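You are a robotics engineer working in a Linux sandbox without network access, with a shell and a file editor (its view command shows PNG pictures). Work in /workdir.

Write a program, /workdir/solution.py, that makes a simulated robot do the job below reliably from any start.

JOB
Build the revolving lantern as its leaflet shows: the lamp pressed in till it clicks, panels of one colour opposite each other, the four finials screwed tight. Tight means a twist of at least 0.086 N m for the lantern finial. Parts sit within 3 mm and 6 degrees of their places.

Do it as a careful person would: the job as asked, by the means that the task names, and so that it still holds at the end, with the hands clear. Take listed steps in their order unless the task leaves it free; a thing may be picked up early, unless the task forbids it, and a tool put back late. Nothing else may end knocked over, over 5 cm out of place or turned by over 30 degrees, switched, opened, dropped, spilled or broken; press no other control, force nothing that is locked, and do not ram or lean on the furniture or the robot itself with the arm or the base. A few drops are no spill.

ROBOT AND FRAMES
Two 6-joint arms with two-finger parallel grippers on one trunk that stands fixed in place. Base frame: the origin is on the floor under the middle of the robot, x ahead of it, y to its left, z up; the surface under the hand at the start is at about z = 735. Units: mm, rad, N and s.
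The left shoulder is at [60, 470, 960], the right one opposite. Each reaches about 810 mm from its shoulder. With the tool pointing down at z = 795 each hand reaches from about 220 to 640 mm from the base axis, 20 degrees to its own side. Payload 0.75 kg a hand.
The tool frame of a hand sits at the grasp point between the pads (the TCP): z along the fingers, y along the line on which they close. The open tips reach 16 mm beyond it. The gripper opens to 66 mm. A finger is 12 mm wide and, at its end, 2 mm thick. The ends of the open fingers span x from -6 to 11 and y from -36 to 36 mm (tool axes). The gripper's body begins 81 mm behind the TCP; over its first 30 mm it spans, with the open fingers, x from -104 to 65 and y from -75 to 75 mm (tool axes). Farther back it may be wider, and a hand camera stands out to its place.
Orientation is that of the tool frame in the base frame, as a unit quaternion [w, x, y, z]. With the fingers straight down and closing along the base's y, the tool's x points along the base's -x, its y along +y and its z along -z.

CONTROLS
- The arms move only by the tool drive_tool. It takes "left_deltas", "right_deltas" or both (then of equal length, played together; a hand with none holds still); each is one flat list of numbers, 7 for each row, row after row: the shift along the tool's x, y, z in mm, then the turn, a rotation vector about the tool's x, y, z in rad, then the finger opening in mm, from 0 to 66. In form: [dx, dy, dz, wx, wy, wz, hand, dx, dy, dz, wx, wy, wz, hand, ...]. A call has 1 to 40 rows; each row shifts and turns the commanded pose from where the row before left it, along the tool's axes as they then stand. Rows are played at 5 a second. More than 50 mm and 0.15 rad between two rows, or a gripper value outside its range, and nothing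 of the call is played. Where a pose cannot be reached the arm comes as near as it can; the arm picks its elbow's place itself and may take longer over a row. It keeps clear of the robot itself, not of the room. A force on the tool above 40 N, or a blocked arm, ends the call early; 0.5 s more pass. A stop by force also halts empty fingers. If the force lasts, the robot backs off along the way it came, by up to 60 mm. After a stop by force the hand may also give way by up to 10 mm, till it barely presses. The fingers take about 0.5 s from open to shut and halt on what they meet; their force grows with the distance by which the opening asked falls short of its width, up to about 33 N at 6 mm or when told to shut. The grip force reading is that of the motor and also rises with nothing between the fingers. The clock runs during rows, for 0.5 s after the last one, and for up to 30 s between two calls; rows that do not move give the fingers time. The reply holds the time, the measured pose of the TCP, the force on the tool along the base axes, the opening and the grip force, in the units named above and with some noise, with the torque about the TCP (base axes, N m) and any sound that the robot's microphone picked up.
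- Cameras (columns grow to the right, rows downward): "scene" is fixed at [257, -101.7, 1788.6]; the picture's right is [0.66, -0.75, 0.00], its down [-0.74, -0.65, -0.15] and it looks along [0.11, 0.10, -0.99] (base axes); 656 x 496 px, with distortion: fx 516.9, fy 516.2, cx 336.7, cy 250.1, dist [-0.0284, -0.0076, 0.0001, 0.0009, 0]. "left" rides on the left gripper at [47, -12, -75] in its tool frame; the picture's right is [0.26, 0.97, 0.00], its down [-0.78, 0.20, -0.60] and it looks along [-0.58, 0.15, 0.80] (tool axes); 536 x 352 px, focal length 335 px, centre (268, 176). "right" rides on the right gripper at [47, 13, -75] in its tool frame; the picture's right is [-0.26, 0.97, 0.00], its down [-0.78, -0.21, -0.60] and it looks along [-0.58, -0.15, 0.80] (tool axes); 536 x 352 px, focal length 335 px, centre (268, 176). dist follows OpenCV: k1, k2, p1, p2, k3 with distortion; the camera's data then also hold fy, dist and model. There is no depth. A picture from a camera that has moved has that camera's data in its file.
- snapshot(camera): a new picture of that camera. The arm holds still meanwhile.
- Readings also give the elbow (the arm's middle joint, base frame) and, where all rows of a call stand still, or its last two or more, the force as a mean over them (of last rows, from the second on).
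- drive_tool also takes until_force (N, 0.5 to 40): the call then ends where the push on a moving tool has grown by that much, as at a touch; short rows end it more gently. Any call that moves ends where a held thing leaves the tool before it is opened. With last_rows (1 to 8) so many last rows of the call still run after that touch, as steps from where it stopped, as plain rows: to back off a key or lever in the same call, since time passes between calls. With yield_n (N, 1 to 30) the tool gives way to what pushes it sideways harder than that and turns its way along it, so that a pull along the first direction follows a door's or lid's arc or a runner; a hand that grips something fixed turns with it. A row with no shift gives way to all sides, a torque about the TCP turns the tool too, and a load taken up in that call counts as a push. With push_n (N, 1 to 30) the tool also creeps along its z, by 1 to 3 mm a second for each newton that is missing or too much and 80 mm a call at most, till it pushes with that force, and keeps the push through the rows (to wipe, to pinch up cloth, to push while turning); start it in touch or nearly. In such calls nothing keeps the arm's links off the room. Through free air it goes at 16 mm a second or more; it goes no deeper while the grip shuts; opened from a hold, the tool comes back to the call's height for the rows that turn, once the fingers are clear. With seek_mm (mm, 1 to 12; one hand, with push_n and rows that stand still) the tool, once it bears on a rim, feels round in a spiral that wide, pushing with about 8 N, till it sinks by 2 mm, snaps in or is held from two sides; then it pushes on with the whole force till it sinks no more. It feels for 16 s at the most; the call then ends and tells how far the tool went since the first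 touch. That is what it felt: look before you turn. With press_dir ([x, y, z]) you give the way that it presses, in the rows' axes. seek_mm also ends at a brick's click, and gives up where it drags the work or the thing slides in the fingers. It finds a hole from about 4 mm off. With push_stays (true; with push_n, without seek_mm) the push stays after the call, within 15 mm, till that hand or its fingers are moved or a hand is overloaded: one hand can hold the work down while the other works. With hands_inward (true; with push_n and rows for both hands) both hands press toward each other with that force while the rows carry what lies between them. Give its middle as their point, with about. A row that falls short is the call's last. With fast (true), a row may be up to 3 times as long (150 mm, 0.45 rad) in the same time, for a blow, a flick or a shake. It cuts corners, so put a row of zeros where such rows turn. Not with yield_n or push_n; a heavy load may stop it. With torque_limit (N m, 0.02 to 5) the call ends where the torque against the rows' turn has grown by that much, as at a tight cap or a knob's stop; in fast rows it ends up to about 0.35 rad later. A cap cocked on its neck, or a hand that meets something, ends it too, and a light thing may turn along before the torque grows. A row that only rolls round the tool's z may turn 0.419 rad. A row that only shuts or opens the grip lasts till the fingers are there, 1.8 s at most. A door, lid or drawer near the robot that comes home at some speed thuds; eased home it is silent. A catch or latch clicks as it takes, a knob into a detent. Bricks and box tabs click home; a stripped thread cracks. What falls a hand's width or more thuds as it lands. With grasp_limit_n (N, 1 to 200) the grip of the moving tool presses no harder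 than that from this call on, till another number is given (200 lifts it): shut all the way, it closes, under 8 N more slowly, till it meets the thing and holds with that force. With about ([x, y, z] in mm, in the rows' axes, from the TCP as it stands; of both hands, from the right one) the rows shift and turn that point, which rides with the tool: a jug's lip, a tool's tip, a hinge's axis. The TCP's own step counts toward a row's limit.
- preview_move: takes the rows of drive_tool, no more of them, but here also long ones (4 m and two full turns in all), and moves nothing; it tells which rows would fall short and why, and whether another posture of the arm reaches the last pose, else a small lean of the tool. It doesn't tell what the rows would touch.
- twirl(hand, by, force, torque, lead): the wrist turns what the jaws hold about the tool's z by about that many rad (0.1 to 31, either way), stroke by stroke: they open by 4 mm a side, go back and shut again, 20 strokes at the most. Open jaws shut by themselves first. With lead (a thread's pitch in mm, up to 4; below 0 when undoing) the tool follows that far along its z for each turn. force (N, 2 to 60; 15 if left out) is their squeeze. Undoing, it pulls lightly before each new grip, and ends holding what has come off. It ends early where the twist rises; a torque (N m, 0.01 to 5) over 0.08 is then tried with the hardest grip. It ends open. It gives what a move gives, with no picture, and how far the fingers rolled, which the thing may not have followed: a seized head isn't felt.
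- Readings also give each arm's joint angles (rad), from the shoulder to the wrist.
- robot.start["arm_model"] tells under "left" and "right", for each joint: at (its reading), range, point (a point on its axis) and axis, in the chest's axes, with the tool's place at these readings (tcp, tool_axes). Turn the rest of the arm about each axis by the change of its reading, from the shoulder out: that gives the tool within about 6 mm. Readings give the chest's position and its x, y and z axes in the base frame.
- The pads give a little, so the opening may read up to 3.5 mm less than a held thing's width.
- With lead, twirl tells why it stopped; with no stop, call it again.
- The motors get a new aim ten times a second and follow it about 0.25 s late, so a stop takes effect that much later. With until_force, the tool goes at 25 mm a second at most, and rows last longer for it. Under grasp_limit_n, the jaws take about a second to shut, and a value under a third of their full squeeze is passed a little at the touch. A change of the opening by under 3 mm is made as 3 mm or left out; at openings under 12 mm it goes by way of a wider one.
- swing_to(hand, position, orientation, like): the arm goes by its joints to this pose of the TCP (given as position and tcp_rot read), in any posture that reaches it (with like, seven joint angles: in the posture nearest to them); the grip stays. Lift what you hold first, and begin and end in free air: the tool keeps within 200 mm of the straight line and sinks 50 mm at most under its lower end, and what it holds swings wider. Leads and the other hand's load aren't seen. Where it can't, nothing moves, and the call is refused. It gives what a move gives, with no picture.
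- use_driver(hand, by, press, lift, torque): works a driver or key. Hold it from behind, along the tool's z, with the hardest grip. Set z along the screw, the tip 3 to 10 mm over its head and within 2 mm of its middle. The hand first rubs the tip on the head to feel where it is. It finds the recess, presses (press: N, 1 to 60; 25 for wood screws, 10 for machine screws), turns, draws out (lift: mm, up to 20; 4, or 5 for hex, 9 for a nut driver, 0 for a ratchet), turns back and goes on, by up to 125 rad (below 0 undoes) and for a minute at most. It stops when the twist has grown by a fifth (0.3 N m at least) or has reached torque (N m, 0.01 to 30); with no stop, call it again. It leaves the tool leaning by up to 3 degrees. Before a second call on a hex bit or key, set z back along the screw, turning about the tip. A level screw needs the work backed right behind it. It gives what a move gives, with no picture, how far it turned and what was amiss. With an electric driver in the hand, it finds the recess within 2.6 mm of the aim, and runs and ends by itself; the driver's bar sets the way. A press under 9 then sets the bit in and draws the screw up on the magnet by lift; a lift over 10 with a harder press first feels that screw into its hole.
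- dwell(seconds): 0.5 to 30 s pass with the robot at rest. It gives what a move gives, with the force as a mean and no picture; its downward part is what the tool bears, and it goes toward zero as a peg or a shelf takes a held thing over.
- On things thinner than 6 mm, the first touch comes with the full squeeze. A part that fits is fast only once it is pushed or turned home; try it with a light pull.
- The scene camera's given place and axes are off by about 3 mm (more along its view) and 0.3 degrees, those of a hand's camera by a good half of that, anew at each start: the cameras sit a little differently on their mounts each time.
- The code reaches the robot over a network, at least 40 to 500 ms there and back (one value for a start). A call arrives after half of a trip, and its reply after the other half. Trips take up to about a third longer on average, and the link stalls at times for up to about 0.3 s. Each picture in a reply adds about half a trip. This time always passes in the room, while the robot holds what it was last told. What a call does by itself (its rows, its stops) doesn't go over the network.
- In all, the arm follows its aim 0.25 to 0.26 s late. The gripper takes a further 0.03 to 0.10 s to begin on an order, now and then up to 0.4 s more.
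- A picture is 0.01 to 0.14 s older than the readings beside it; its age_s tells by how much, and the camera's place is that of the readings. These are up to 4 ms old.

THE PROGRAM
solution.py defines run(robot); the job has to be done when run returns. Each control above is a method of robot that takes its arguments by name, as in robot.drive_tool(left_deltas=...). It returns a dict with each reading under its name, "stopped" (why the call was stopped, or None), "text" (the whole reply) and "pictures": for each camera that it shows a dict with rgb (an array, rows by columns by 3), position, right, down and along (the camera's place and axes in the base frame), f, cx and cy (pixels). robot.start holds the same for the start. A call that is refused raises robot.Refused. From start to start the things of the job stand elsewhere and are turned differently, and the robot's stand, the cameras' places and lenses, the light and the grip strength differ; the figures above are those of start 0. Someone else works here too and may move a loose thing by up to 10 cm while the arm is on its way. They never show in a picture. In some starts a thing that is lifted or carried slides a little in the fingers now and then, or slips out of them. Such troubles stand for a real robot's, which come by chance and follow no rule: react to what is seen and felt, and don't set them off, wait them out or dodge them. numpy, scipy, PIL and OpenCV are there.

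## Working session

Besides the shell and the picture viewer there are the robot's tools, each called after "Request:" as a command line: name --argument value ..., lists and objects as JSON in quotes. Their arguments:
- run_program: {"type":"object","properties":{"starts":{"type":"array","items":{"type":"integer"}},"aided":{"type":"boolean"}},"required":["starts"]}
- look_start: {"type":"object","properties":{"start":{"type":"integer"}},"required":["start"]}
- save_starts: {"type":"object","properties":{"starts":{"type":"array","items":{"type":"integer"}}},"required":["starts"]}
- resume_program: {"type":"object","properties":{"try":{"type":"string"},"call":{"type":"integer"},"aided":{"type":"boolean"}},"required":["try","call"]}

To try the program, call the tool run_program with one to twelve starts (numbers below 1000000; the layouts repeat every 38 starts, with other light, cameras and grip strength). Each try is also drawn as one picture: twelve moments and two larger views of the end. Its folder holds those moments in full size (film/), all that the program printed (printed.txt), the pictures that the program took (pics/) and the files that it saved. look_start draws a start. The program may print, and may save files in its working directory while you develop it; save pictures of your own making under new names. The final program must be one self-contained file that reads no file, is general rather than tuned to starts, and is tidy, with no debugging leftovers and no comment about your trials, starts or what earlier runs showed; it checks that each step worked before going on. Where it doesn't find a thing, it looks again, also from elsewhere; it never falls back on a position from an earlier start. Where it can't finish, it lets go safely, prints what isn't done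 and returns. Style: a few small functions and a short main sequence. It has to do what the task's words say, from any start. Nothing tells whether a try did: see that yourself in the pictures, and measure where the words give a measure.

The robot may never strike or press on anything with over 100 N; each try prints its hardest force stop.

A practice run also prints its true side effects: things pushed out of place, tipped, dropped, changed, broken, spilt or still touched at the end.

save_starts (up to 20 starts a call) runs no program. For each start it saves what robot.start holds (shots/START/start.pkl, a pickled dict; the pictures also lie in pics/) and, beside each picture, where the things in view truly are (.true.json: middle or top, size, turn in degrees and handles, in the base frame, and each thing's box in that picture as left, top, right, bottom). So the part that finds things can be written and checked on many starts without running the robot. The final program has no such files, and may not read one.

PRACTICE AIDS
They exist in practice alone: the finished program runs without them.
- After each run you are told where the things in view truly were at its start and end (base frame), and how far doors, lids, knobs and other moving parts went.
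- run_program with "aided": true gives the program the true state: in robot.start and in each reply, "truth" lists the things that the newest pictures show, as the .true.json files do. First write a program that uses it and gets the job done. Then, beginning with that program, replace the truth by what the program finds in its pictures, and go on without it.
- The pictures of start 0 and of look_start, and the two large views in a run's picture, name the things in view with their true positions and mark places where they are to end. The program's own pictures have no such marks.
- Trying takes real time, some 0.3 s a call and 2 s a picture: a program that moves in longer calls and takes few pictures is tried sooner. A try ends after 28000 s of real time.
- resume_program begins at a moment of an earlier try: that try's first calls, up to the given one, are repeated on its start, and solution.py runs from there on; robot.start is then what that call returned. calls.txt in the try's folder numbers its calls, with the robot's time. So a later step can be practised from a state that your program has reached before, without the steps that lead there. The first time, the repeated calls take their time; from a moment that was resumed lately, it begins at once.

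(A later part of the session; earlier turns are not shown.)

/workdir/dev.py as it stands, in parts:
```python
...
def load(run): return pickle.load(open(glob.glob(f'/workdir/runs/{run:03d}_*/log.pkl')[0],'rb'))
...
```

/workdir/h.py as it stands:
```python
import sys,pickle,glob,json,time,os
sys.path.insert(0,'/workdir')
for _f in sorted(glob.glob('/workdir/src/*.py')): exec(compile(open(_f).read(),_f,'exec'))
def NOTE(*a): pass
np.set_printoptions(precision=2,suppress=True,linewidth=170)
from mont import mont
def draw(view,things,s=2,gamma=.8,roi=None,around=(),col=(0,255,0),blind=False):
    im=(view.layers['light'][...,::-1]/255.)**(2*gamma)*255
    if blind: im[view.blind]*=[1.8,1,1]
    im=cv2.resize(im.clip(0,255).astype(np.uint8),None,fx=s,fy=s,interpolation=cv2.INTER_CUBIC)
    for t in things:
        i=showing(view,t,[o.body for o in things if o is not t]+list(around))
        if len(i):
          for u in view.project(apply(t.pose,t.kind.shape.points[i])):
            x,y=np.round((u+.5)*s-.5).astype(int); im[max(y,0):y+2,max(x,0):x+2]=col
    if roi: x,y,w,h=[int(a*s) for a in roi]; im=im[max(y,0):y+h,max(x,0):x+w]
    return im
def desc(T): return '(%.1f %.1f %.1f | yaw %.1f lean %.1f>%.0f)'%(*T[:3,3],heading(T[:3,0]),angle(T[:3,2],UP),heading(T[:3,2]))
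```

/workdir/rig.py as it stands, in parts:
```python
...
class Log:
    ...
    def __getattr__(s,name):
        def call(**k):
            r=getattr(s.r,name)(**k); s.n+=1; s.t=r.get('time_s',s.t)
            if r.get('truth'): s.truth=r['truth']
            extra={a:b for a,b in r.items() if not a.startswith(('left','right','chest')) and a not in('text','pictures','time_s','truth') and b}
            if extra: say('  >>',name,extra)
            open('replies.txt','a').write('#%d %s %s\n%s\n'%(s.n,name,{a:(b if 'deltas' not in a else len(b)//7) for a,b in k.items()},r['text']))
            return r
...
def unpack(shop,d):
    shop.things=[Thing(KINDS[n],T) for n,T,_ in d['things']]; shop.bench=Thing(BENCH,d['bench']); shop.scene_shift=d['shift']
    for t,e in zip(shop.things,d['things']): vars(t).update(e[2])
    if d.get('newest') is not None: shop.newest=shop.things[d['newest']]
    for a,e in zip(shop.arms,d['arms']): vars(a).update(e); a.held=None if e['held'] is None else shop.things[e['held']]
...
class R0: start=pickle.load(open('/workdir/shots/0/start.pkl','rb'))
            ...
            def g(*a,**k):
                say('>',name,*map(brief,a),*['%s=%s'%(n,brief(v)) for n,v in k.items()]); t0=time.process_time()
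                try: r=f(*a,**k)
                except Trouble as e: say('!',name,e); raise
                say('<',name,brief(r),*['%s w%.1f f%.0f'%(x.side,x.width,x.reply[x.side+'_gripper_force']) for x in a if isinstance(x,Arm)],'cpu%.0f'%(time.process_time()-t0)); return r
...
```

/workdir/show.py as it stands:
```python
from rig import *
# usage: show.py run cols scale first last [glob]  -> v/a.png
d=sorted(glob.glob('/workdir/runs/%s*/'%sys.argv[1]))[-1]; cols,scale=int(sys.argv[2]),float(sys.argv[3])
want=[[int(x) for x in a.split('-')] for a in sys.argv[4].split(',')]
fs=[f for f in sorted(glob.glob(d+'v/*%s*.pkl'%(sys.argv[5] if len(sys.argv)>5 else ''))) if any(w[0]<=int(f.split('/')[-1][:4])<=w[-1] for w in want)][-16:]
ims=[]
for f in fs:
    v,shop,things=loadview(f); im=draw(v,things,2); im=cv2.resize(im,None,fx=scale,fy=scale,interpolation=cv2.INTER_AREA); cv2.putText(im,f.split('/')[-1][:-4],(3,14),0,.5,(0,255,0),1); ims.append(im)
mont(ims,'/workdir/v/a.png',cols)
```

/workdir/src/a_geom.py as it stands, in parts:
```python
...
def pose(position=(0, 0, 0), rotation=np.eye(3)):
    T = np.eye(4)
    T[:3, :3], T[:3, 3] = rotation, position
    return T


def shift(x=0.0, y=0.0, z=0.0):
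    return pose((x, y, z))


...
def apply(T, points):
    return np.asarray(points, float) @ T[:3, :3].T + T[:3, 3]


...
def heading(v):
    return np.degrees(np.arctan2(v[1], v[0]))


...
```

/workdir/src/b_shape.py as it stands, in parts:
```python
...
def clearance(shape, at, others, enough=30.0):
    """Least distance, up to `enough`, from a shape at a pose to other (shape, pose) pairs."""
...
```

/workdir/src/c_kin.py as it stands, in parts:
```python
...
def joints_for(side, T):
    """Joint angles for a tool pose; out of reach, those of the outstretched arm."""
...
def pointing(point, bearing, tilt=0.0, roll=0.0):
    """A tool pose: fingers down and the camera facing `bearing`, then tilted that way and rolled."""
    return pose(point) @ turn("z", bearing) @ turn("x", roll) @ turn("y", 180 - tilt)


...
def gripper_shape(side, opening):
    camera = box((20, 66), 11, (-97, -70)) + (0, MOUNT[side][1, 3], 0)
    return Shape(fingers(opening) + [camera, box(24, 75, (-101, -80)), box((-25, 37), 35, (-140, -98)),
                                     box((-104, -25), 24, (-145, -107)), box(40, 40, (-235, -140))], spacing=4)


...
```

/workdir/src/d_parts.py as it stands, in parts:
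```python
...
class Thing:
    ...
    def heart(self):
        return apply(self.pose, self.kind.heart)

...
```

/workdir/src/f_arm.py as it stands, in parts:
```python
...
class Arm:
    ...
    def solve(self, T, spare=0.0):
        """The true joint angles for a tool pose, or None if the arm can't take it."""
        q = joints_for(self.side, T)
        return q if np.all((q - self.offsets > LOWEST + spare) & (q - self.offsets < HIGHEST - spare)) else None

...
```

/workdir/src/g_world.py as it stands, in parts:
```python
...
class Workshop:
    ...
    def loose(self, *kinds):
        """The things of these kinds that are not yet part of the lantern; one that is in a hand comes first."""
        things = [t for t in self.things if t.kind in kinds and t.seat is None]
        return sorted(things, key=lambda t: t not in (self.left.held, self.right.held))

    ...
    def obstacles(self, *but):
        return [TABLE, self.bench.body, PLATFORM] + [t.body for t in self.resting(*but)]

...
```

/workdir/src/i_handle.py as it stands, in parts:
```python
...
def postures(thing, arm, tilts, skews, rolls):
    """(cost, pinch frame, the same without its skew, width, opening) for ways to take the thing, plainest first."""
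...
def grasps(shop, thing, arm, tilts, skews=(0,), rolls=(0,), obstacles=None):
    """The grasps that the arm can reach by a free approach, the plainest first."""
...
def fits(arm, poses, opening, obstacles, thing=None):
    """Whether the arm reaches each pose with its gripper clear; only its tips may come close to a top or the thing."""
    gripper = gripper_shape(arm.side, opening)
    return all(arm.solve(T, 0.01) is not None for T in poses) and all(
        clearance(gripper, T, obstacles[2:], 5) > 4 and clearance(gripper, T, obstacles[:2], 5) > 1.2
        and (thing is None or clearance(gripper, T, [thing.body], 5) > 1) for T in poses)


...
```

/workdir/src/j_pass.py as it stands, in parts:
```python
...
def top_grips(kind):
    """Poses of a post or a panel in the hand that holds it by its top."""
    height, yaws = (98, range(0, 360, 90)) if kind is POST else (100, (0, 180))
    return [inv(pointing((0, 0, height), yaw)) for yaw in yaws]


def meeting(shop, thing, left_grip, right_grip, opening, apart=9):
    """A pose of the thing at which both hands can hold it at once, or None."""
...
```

```bash
cd /workdir; grep -A22 -E '^#(108|109|110|111) ' runs/026_start1/replies.txt | grep -E '^#|right_(pos|tcp|contact|grip_w|joint)|stopped' ; grep -E '^\[(9[6-9]|10[0-9]|11[01]) ' runs/026_start1/log.txt | cut -c1-200; sed -i "s/and a not in('text','pictures','time_s','truth')/and a not in('text','pictures','time_s','truth','stops so far') and not a.startswith('stopped in')/" rig.py; python show.py 026_start1 3 0.5 96-114
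```

```text
#108 drive_tool {'right_deltas': 1}
right_position: [484.5, -11.1, 779.7]
right_tcp_rot: [0.079, -0.67, 0.732, 0.1]
right_contact_force: [10.9, 9.8, -3.0]
right_grip_width: 26.6
right_joint angles: [0.763, 1.14, 0.0, 0.627, 0.208, 1.218, -0.777]
#109 drive_tool {'right_deltas': 1}
right_position: [483.9, -11.3, 776.4]
right_tcp_rot: [0.081, -0.669, 0.732, 0.101]
right_contact_force: [9.3, 8.1, -1.6]
right_grip_width: 26.6
right_joint angles: [0.763, 1.136, 0.0, 0.644, 0.211, 1.201, -0.782]
#110 drive_tool {'right_deltas': 2, 'grasp_limit_n': 200.0}
right_position: [483.8, -11.4, 776.4]
right_tcp_rot: [0.08, -0.67, 0.732, 0.099]
right_contact_force: [1.6, -0.4, 0.2]
right_grip_width: 13.6
right_joint angles: [0.763, 1.136, 0.0, 0.644, 0.209, 1.203, -0.782]
#111 drive_tool {'right_deltas': 5}
right_position: [473.4, -34.0, 783.4]
right_tcp_rot: [0.036, -0.67, 0.735, 0.098]
right_contact_force: [-9.9, -9.4, -1.7]
right_grip_width: 13.9
right_joint angles: [0.747, 1.086, 0.0, 0.716, 0.204, 1.274, -0.787]
stopped in row 5 (right hand): the force on the tool passed its limit at 40 N (the readings are from after the stop); the commanded pose is now the measured one
[96 183s]   search v96 roof 0.77 0.30 0.30 0.20 (340.1 -617.5 735.0 | yaw 32.0 lean 0.0>0)
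[96 183s]   fit v[96] roof 0.84 (340.0 -617.9 735.4 | yaw 30.1 lean 0.2>-109) d[-0.1 -0.5  0.4]
[96 183s] > next_move  roof[ 340. -618.  760.]
[96 183s] < next_move None cpu0
[98 188s]   search v98 base 0.38 0.38 0.38 0.38 (534.9 -7.7 744.0 | yaw 88.0 lean 0.0>0)
[100 191s]   search v100 base 0.69 0.36 0.32 0.32 (534.9 -3.6 744.0 | yaw 88.0 lean 0.0>0)
[102 194s]   search v102 base 0.73 0.36 0.35 0.35 (534.9 -3.6 744.0 | yaw 88.0 lean 0.0>0)
[102 194s]   fit v[102] base 0.84 (535.3 -3.7 743.8 | yaw 88.0 lean 0.5>-141) d[ 0.2 -0.2 -0.2]
[102 194s] > plan_base_move  base[535.  -4. 766.]
[102 194s] < plan_base_move (G(right [485.   -5.4 778. ] tilt15 w14), (365.0 -190.8 744.1 | yaw 87.3 lean 0.0>168)) cpu0
[102 194s] > pick  base[535.  -4. 766.] G(right [485.   -5.4 778. ] tilt15 w14)
[104 196s]   fit v[104] base 0.76 (535.8 -3.7 744.2 | yaw 88.1 lean 0.8>-141) d[ 0.4 -0.1  0.4]
[110 202s] < pick None cpu0
[111 204s]   >> drive_tool {'stopped': 'stopped in row 5 (right hand): the force on the tool passed its limit at 40 N (the readings are from after the stop); the commanded pose is now the measured one
[111 204s] NOTE TROUBLE the right arm was stopped: stopped in row 5 (right hand): the force on the tool passed its limit at 40 N (the readings are from after the stop); the commanded pose is now the m
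```

View /workdir/v/a.png

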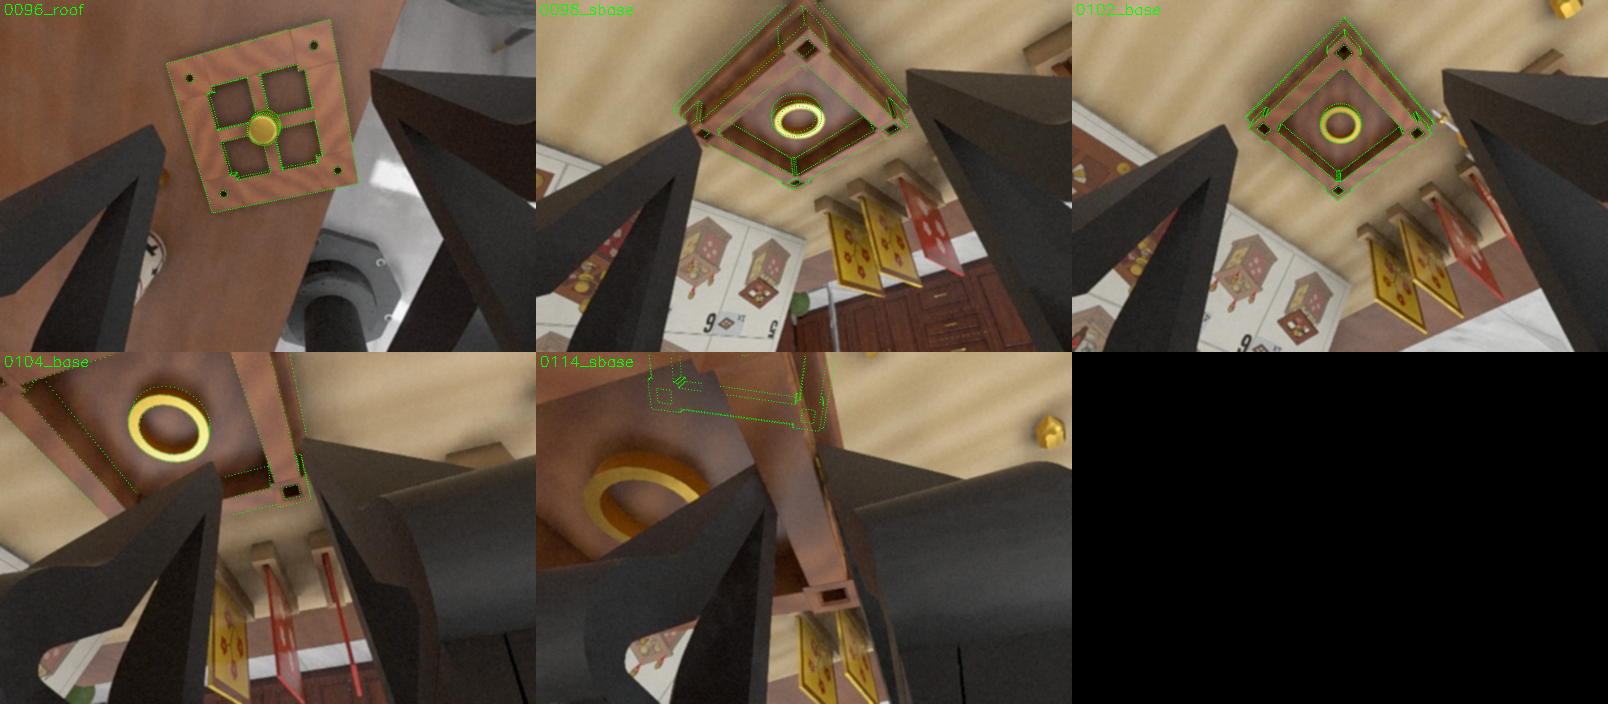

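```bash
cd /workdir; grep -E '^\[(2[5-7][0-9]|35[0-9]|36[0-9]|37[0-9]|39[0-9]) .*fit' runs/026_start0/log.txt | cut -c1-230; python show.py 026_start0 3 0.5 259,270-279,354-363,371
```

```text
[250 530s]   fit v[250] lamp 0.50 (344.7 -211.9 769.7 | yaw 46.7 lean 0.5>115) d[-1.3  0.1  1. ]; lantern 0.72 (342.7 -211.9 743.8 | yaw 1.7 lean 0.5>-59) d[-0.   0.2  0.1]
[259 540s]   fit v[259] lamp 0.57 (342.9 -211.0 756.8 | yaw 46.6 lean 1.2>-76) d[0.2 0.6 0.5]
[261 544s]   fit v[261] drum 0.94 (430.8 -486.6 733.5 | yaw -1.6 lean 1.0>-149) d[ 0.3 -0.  -1.5]
[263 547s]   fit v[263] drum 0.84 (430.0 -485.9 732.8 | yaw -1.7 lean 0.6>-90) d[-0.1  0.7 -0.6]
[271 561s]   fit v[271] drum 0.70 (340.1 -210.7 868.2 | yaw 47.1 lean 1.2>-134) d[-0.4  0.7  3.1]; lantern 0.75 (343.5 -211.8 743.5 | yaw 1.5 lean 0.5>-59) d[ 0.8  0.1 -0.3]
[273 564s]   fit v[273] drum 0.61 (345.1 -210.1 802.2 | yaw 46.8 lean 0.6>-18) d[-1.   0.4  0.3]; lantern 0.78 (343.3 -211.2 743.7 | yaw 1.6 lean 0.6>-65) d[-0.1  0.5  0.1]
[279 571s]   fit v[279] drum 0.63 (345.7 -209.0 787.6 | yaw 46.7 lean 1.7>-9) d[3.3 2.8 2.9]
[354 703s]   fit v[354] post 0.57 (297.3 -262.0 825.1 | yaw 1.5 lean 0.6>-19) d[-1.8  1.6 -0.1]; lantern 0.79 (343.6 -211.9 743.5 | yaw 1.5 lean 0.5>22) d[ 0.2  0.1 -0.5]
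[356 705s]   fit v[356] post 0.38 (294.8 -263.3 801.6 | yaw 2.7 lean 1.4>2) d[-0.5  0.9 -2.7]; lantern 0.75 (343.8 -211.6 743.4 | yaw 1.4 lean 0.4>27) d[ 0.2  0.3 -0.1]
[360 710s]   fit v[360] post 0.56 (293.9 -262.0 785.9 | yaw 1.2 lean 3.1>18) d[ 0.9 -0.  -1.1]; lantern 0.72 (344.1 -211.3 743.5 | yaw 1.5 lean 0.3>21) d[0.3 0.3 0.1]
[363 713s]   fit v[363] post 0.76 (294.3 -262.2 783.8 | yaw 0.9 lean 3.0>20) d[ 1.8 -0.2  0.3]; lantern 0.80 (344.2 -211.4 743.5 | yaw 1.5 lean 0.2>-5) d[ 0.1 -0.1  0. ]
[366 716s]   fit v[366] post 0.91 (295.1 -261.3 779.8 | yaw 1.1 lean 2.4>-2) d[1.3 0.8 2.3]; lantern 0.78 (344.5 -210.5 743.6 | yaw 1.2 lean 0.2>-39) d[0.3 0.9 0.1]
[369 720s]   fit v[369] post 0.89 (297.0 -258.9 822.1 | yaw 1.4 lean 0.7>-81) d[-0.5  1.4  0.6]; lantern 0.72 (344.8 -210.4 743.5 | yaw 1.3 lean 0.2>-25) d[ 0.4  0.1 -0.1]
[371 722s]   fit v[371] post 0.87 (296.7 -260.3 798.0 | yaw 1.0 lean 0.6>-84) d[-0.3  0.9  1.2]; lantern 0.79 (344.9 -210.3 743.5 | yaw 1.2 lean 0.2>-46) d[-0.  0.  0.]
[374 725s]   fit v[374] post 0.83 (293.3 -260.3 796.9 | yaw 1.0 lean 2.3>-11) d[ 0.1  1.8 -0.8]; lantern 0.80 (344.8 -210.3 743.5 | yaw 1.3 lean 0.2>-61) d[-0.1  0.   0. ]
[377 728s]   fit v[377] post 0.86 (290.4 -260.5 799.6 | yaw 0.9 lean 3.4>-5) d[ 1.1  1.4 -1.8]; lantern 0.80 (345.0 -210.2 743.5 | yaw 1.2 lean 0.2>-81) d[ 0.2  0.  -0. ]
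[392 745s]   fit v[392] post 0.68 (294.5 -258.7 796.3 | yaw 1.3 lean 2.7>-11) d[ 0.4  1.  -0.3]; lantern 0.81 (344.6 -209.6 743.7 | yaw 1.1 lean 0.4>-111) d[-0.7 -0.2  0.6]
[395 748s]   fit v[395] post 0.70 (292.4 -259.7 797.5 | yaw 1.5 lean 2.8>-20) d[ 0.5  0.3 -1.2]; lantern 0.77 (343.3 -211.3 744.9 | yaw 1.5 lean 0.6>-135) d[-1.4 -1.7  1.2]
```

View /workdir/v/a.png

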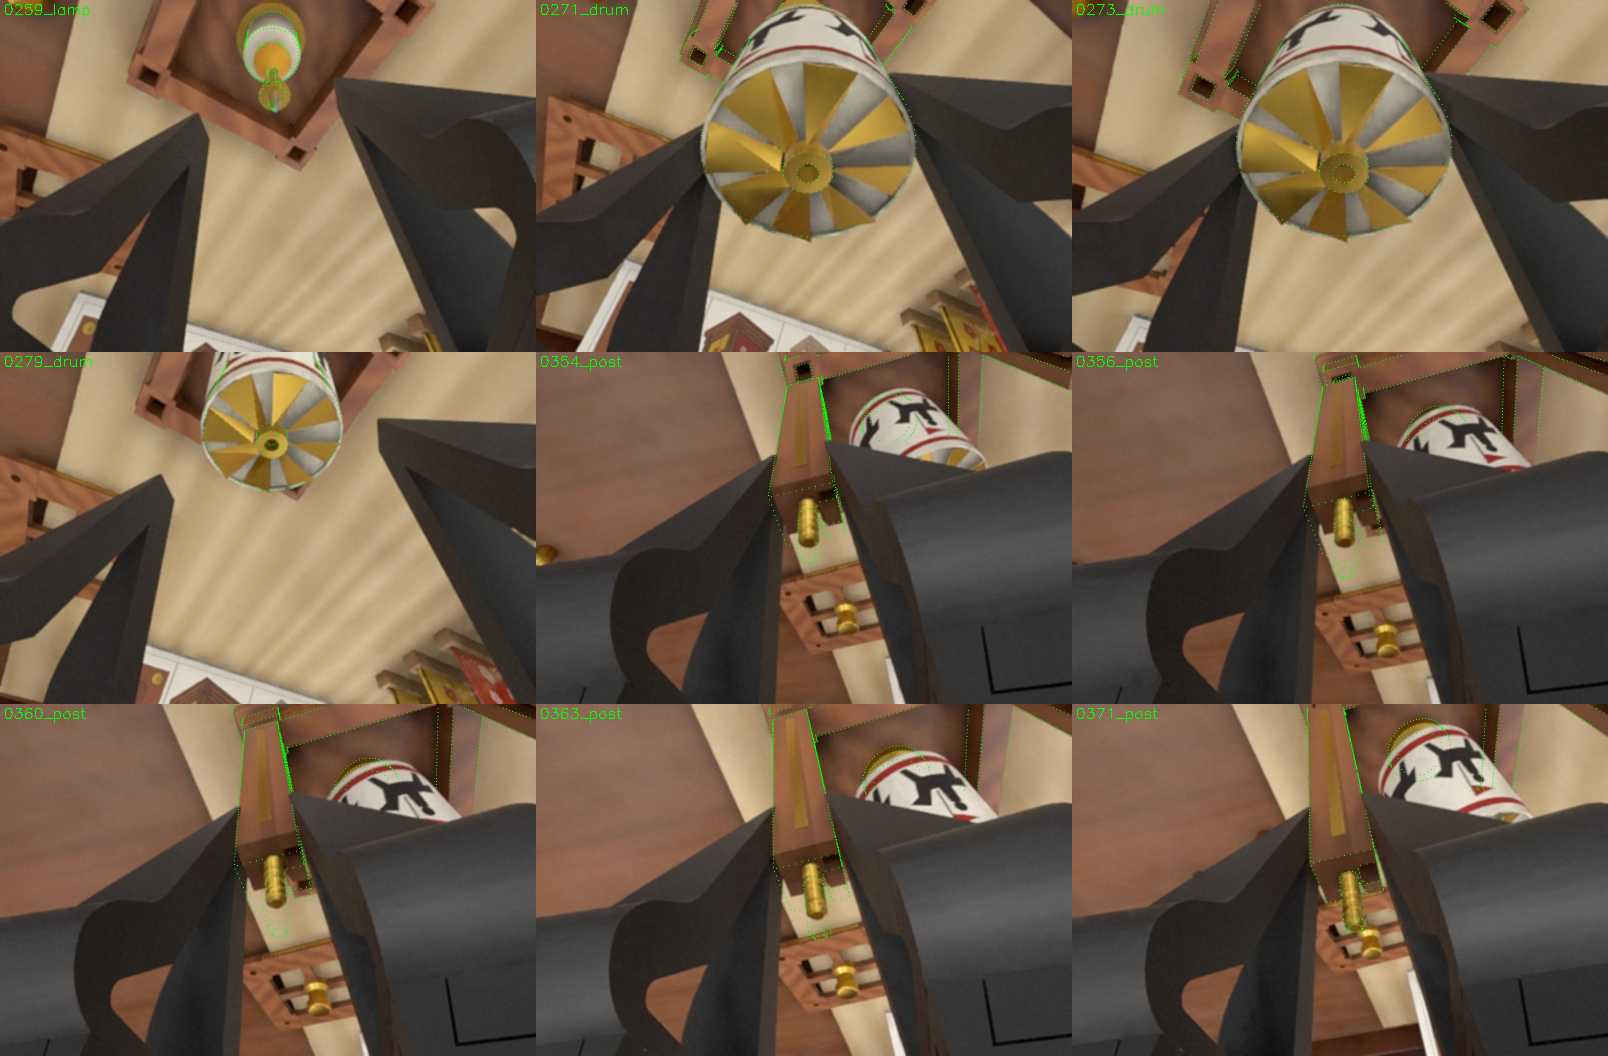

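```bash
cd /workdir; cat > t4.py <<'E'
from rig import *
shop=Workshop(R0); unpack(shop,pickle.load(open('runs/026_start0/state_8.pkl','rb')))
post=shop.loose(POST)[0]; print(desc(post.pose), desc(shop.bench.pose))
for t in shop.things: print(t.kind.name,t.heart.round(),end='; ')
print()
ob=shop.obstacles(post)
for skews, tilt in itertools.product(((0,), (6, -6), (12, -12)), (-68, 75, -60, 68, -52, 60, -45, 52, -38)):
    ps=postures(post,shop.left,(tilt,),skews,(0,)); gs=list(grasps(shop,post,shop.left,(tilt,),skews))
    print(skews,tilt,len(ps),[(round(heading(g.tool[:3,2])),fits(shop.left, [shift(z=up) @ g.tool for up in (15, 30)], g.opening, ob),[meeting(shop,post,g.grip,r,g.opening) is not None for r in top_grips(POST)]) for g in gs])
    if not gs and ps:
        f=ps[0][1]; print('   ',[ (round(min(clearance(gripper_shape('left',29),f@shift(z=-6-d),[o]) for d in (0,23,46,70)),1)) for o in ob])
E
python t4.py
```

```text
(315.1 54.8 764.3 | yaw -88.3 lean 0.1>-15) (315.0 54.8 744.3 | yaw 1.7 lean 0.1>-15)
post [ 391. -161.  829.]; post [ 291. -163.  828.]; post [ 294. -263.  827.]; post [315.  55. 816.]; panel [415. 148. 796.]; panel [463. 149. 796.]; panel [511. 151. 796.]; panel [559. 152. 796.]; base [ 343. -211.  767.]; drum [ 343. -212.  834.]; finial [ 430. -412.  742.]; finial [ 410. -562.  742.]; roof [ 552. -274.  768.]; finial [ 402. -337.  743.]; finial [ 410. -614.  743.]; lamp [ 343. -212.  779.]; 
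(0,) -68 2 []
    [np.float64(27.1), 30.0, np.float64(-49.9), 30.0, 30.0, 30.0, 30.0, 30.0, 30.0, 30.0, 30.0, 30.0, 30.0, 30.0, 30.0, 30.0, 30.0, 30.0]
(0,) 75 1 []
    [30.0, np.float64(22.0), np.float64(-49.4), 30.0, 30.0, 30.0, 30.0, 30.0, 30.0, 30.0, 30.0, 30.0, 30.0, 30.0, 30.0, 30.0, 30.0, 30.0]
(0,) -60 2 [(-88, True, [False, False, False, False])]
(0,) 68 2 []
    [30.0, 30.0, np.float64(-34.0), 30.0, 30.0, 30.0, 30.0, 30.0, 30.0, 30.0, 30.0, 30.0, 30.0, 30.0, 30.0, 30.0, 30.0, 30.0]
(0,) -52 3 [(-88, True, [False, False, False, False])]
(0,) 60 2 [(-88, True, [False, False, False, False])]
(0,) -45 3 [(-88, True, [False, False, False, False])]
(0,) 52 3 [(-88, True, [False, False, False, False])]
(0,) -38 3 [(-178, True, [False, False, False, False]), (-88, True, [False, False, False, False])]
(6, -6) -68 4 []
    [np.float64(24.4), 30.0, np.float64(-49.9), 30.0, 30.0, 30.0, 30.0, 30.0, 30.0, 30.0, 30.0, 30.0, 30.0, 30.0, 30.0, 30.0, 30.0, 30.0]
(6, -6) 75 2 []
    [30.0, np.float64(19.6), np.float64(-48.7), 30.0, 30.0, 30.0, 30.0, 30.0, 30.0, 30.0, 30.0, 30.0, 30.0, 30.0, 30.0, 30.0, 30.0, 30.0]
(6, -6) -60 5 [(-94, True, [False, False, False, False]), (-82, True, [False, False, False, False])]
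(6, -6) 68 3 [(-94, True, [False, False, False, False])]
(6, -6) -52 5 [(-94, True, [False, False, False, False]), (-82, True, [False, False, False, False])]
(6, -6) 60 5 [(-94, True, [False, False, False, False]), (-82, True, [False, False, False, False])]
(6, -6) -45 6 [(-94, True, [False, False, False, False]), (-82, True, [False, False, False, False])]
(6, -6) 52 5 [(-94, True, [False, False, False, False]), (-82, True, [False, False, False, False])]
(6, -6) -38 7 [(-94, True, [False, False, False, False]), (-82, True, [False, False, False, False])]
(12, -12) -68 4 []
    [np.float64(23.2), 30.0, np.float64(-49.9), 30.0, 30.0, 30.0, 30.0, 30.0, 30.0, 30.0, 30.0, 30.0, 30.0, 30.0, 30.0, 30.0, 30.0, 30.0]
(12, -12) 75 3 []
    [30.0, np.float64(19.6), np.float64(-48.7), 30.0, 30.0, 30.0, 30.0, 30.0, 30.0, 30.0, 30.0, 30.0, 30.0, 30.0, 30.0, 30.0, 30.0, 30.0]
(12, -12) -60 5 [(-100, True, [False, False, False, False]), (-76, True, [False, False, False, False])]
(12, -12) 68 3 []
    [30.0, np.float64(27.1), np.float64(-32.6), 30.0, 30.0, 30.0, 30.0, 30.0, 30.0, 30.0, 30.0, 30.0, 30.0, 30.0, 30.0, 30.0, 30.0, 30.0]
(12, -12) -52 5 [(-100, True, [False, False, False, False]), (-76, True, [False, False, False, False])]
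(12, -12) 60 4 [(-100, True, [False, False, False, False])]
(12, -12) -45 6 [(-100, True, [False, False, False, False]), (-76, True, [False, False, False, False])]
(12, -12) 52 5 [(-100, True, [False, False, False, False]), (-76, True, [False, False, False, False])]
(12, -12) -38 7 [(-100, True, [False, False, False, False]), (-76, True, [False, False, False, False])]
```

```bash
cd /workdir; cat > t4.py <<'E'
from rig import *
shop=Workshop(R0); unpack(shop,pickle.load(open('runs/026_start0/state_8.pkl','rb')))
post=shop.loose(POST)[0]; ob=shop.obstacles(post)
for tilt in (-75,-68,-64,-60,-52,75,68,60,52):
  for hgt in (32,40,48,56):
    T=pointing(apply(post.pose,(0,0,hgt)),-88.3,tilt)@shift(z=-6)
    G=gripper_shape('left',29)
    q=[shop.left.solve(T@shift(z=-d),.01) for d in (0,70)]
    rel=[round(clearance(G,T,[(gripper_shape('right',29),post.pose@inv(g))])) for g in top_grips(POST)]
    rel2=[round(clearance(G,T,[(gripper_shape('right',29),post.pose@shift(z=4)@inv(g))])) for g in top_grips(POST)]
    print(tilt,hgt,[x is not None for x in q],joints_for('left',T),'ground %.0f'%min(clearance(G,T@shift(z=-d),ob) for d in (0,23,46,70)),rel,rel2)
E
python t4.py
```

```text
-75 32 [False, False] [-1.17  1.54  0.2   0.72  2.58  0.74] ground -27 [24, 19, 24, 19] [27, 20, 27, 20]
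-75 40 [False, False] [-1.17  1.53  0.2   0.73  2.59  0.75] ground -20 [18, 15, 18, 15] [21, 17, 21, 17]
-75 48 [False, False] [-1.17  1.51  0.2   0.74  2.6   0.77] ground -18 [14, 10, 14, 10] [16, 11, 16, 11]
-75 56 [False, False] [-1.17  1.5   0.2   0.76  2.6   0.78] ground -18 [8, 7, 8, 7] [11, 9, 11, 9]
-68 32 [False, False] [-1.16  1.5   0.2   0.61  2.51  0.66] ground -18 [18, 10, 18, 10] [19, 11, 19, 11]
-68 40 [False, False] [-1.16  1.49  0.2   0.62  2.52  0.68] ground -18 [16, 10, 16, 10] [17, 9, 17, 9]
-68 48 [False, False] [-1.16  1.48  0.2   0.63  2.53  0.69] ground -17 [12, 7, 12, 7] [14, 8, 14, 8]
-68 56 [False, False] [-1.16  1.47  0.2   0.64  2.54  0.7 ] ground -16 [6, 5, 6, 5] [8, 5, 8, 5]
-64 32 [False, False] [-1.16  1.49  0.2   0.56  2.47  0.63] ground -17 [13, 5, 13, 5] [14, 6, 14, 6]
-64 40 [False, False] [-1.16  1.47  0.2   0.57  2.48  0.64] ground -15 [11, 4, 11, 4] [12, 4, 12, 4]
-64 48 [False, False] [-1.16  1.46  0.2   0.58  2.49  0.65] ground -10 [10, 1, 10, 1] [11, 2, 11, 2]
-64 56 [False, False] [-1.16  1.45  0.2   0.59  2.5   0.66] ground -9 [5, 0, 5, 0] [7, 0, 7, 0]
-60 32 [False, False] [-1.16  1.47  0.2   0.52  2.42  0.6 ] ground -9 [10, 0, 10, 0] [9, 1, 9, 1]
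-60 40 [False, False] [-1.16  1.45  0.2   0.52  2.43  0.61] ground -8 [6, -3, 6, -3] [7, -2, 7, -2]
-60 48 [False, False] [-1.16  1.44  0.2   0.53  2.44  0.62] ground -3 [5, -6, 5, -6] [6, -5, 6, -5]
-60 56 [False, False] [-1.16  1.43  0.2   0.54  2.45  0.63] ground -3 [3, -7, 3, -7] [5, -7, 5, -7]
-52 32 [False, False] [-1.15  1.43  0.2   0.43  2.33  0.56] ground -2 [-3, -9, -3, -9] [-2, -9, -2, -9]
-52 40 [False, False] [-1.15  1.42  0.2   0.44  2.34  0.56] ground -2 [-6, -12, -6, -12] [-4, -11, -4, -11]
-52 48 [False, False] [-1.15  1.41  0.2   0.44  2.36  0.57] ground -2 [-7, -12, -7, -12] [-7, -12, -7, -12]
-52 56 [False, False] [-1.15  1.39  0.2   0.45  2.37  0.58] ground -2 [-7, -12, -7, -12] [-7, -12, -7, -12]
75 32 [False, False] [-0.72  0.75  2.11 -2.24  1.13  2.92] ground -10 [14, 15, 25, 15] [14, 19, 27, 19]
75 40 [False, False] [-0.72  0.72  2.12 -2.23  1.12  2.9 ] ground -4 [14, 8, 18, 8] [14, 12, 21, 12]
75 48 [False, False] [-0.72  0.7   2.13 -2.23  1.11  2.89] ground 4 [14, 6, 14, 6] [14, 6, 16, 6]
75 56 [False, False] [-0.72  0.67  2.14 -2.22  1.1   2.87] ground 10 [8, 6, 8, 6] [11, 6, 11, 6]
68 32 [False, False] [-0.73  0.68  2.12 -2.19  0.97  2.84] ground -1 [0, 3, 17, 3] [1, 6, 21, 6]
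68 40 [False, False] [-0.73  0.65  2.13 -2.18  0.96  2.82] ground 6 [0, -4, 10, -4] [0, 0, 14, 0]
68 48 [True, True] [-0.73  0.63  2.14 -2.17  0.95  2.8 ] ground 13 [0, -9, 3, -9] [0, -7, 6, -7]
68 56 [True, True] [-0.73  0.6   2.14 -2.16  0.93  2.78] ground 19 [0, -4, -3, -4] [0, -8, 0, -8]
60 32 [True, True] [-0.76  0.61  2.11 -2.09  0.78  2.72] ground 10 [-14, -13, 7, -13] [-14, -11, 9, -11]
60 40 [True, True] [-0.76  0.58  2.11 -2.08  0.77  2.69] ground 16 [-14, -17, -1, -17] [-14, -15, 3, -15]
60 48 [True, True] [-0.76  0.56  2.12 -2.06  0.76  2.66] ground 22 [-15, -17, -9, -17] [-13, -19, -5, -19]
60 56 [True, True] [-0.76  0.53  2.12 -2.04  0.75  2.64] ground 26 [-14, -15, -17, -15] [-13, -15, -13, -15]
52 32 [True, True] [-0.79  0.55  2.08 -1.93  0.61  2.52] ground 18 [-18, -6, -2, -6] [-18, -3, -1, -3]
52 40 [True, True] [-0.79  0.53  2.08 -1.9   0.6   2.48] ground 25 [-19, -7, -10, -7] [-18, -10, -6, -10]
52 48 [True, True] [-0.79  0.5   2.08 -1.87  0.6   2.45] ground 26 [-19, -12, -18, -12] [-19, -9, -14, -9]
52 56 [True, True] [-0.79  0.48  2.08 -1.84  0.59  2.41] ground 26 [-18, -17, -12, -17] [-19, -14, -16, -14]
```

```bash
cd /workdir; sed -i 's/,-88.3,tilt)/,-88.3 if tilt>0 else 91.7,tilt)/; s/for tilt in (.*/for tilt in (-82,-75,-68,-64,-60):/' t4.py; python t4.py
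```

```text
-82 32 [True, True] [-0.7   0.83  2.09 -2.27  1.29 -0.17] ground -26 [28, 24, 28, 24] [30, 28, 30, 28]
-82 40 [True, True] [-0.7   0.8   2.1  -2.27  1.28 -0.18] ground -18 [21, 18, 21, 18] [24, 21, 24, 21]
-82 48 [True, True] [-0.7   0.78  2.12 -2.26  1.27 -0.19] ground -16 [15, 12, 15, 12] [19, 15, 19, 15]
-82 56 [True, True] [-0.7   0.75  2.13 -2.26  1.26 -0.21] ground -17 [9, 9, 9, 9] [13, 10, 13, 10]
-75 32 [True, True] [-0.72  0.75  2.11 -2.24  1.13 -0.22] ground -16 [25, 19, 25, 19] [27, 20, 27, 20]
-75 40 [True, True] [-0.72  0.72  2.12 -2.23  1.12 -0.24] ground -14 [18, 15, 18, 15] [21, 17, 21, 17]
-75 48 [True, True] [-0.72  0.7   2.13 -2.23  1.11 -0.25] ground -12 [14, 10, 14, 10] [16, 11, 16, 11]
-75 56 [True, True] [-0.72  0.67  2.14 -2.22  1.1  -0.27] ground -8 [8, 7, 8, 7] [11, 9, 11, 9]
-68 32 [True, True] [-0.73  0.68  2.12 -2.19  0.97 -0.3 ] ground -9 [18, 10, 18, 10] [19, 11, 19, 11]
-68 40 [True, True] [-0.73  0.65  2.13 -2.18  0.96 -0.32] ground -8 [16, 10, 16, 10] [17, 9, 17, 9]
-68 48 [True, True] [-0.73  0.63  2.14 -2.17  0.95 -0.34] ground -6 [12, 7, 12, 7] [14, 8, 14, 8]
-68 56 [True, True] [-0.73  0.6   2.14 -2.16  0.93 -0.36] ground 2 [6, 5, 6, 5] [8, 5, 8, 5]
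-64 32 [True, True] [-0.75  0.64  2.12 -2.15  0.87 -0.36] ground -8 [13, 5, 13, 5] [14, 6, 14, 6]
-64 40 [True, True] [-0.75  0.61  2.12 -2.14  0.86 -0.38] ground -4 [11, 4, 11, 4] [12, 4, 12, 4]
-64 48 [True, True] [-0.75  0.59  2.13 -2.12  0.85 -0.4 ] ground 4 [10, 1, 10, 1] [11, 2, 11, 2]
-64 56 [True, True] [-0.75  0.56  2.13 -2.11  0.84 -0.42] ground 10 [5, 0, 5, 0] [7, 0, 7, 0]
-60 32 [True, True] [-0.76  0.61  2.11 -2.09  0.78 -0.43] ground -2 [10, 0, 10, 0] [9, 1, 9, 1]
-60 40 [True, True] [-0.76  0.58  2.11 -2.08  0.77 -0.45] ground 5 [7, -3, 7, -3] [7, -2, 7, -2]
-60 48 [True, True] [-0.76  0.56  2.12 -2.06  0.76 -0.48] ground 11 [5, -6, 5, -6] [6, -5, 6, -5]
-60 56 [True, True] [-0.76  0.53  2.12 -2.04  0.75 -0.5 ] ground 18 [3, -7, 3, -7] [5, -7, 5, -7]
```

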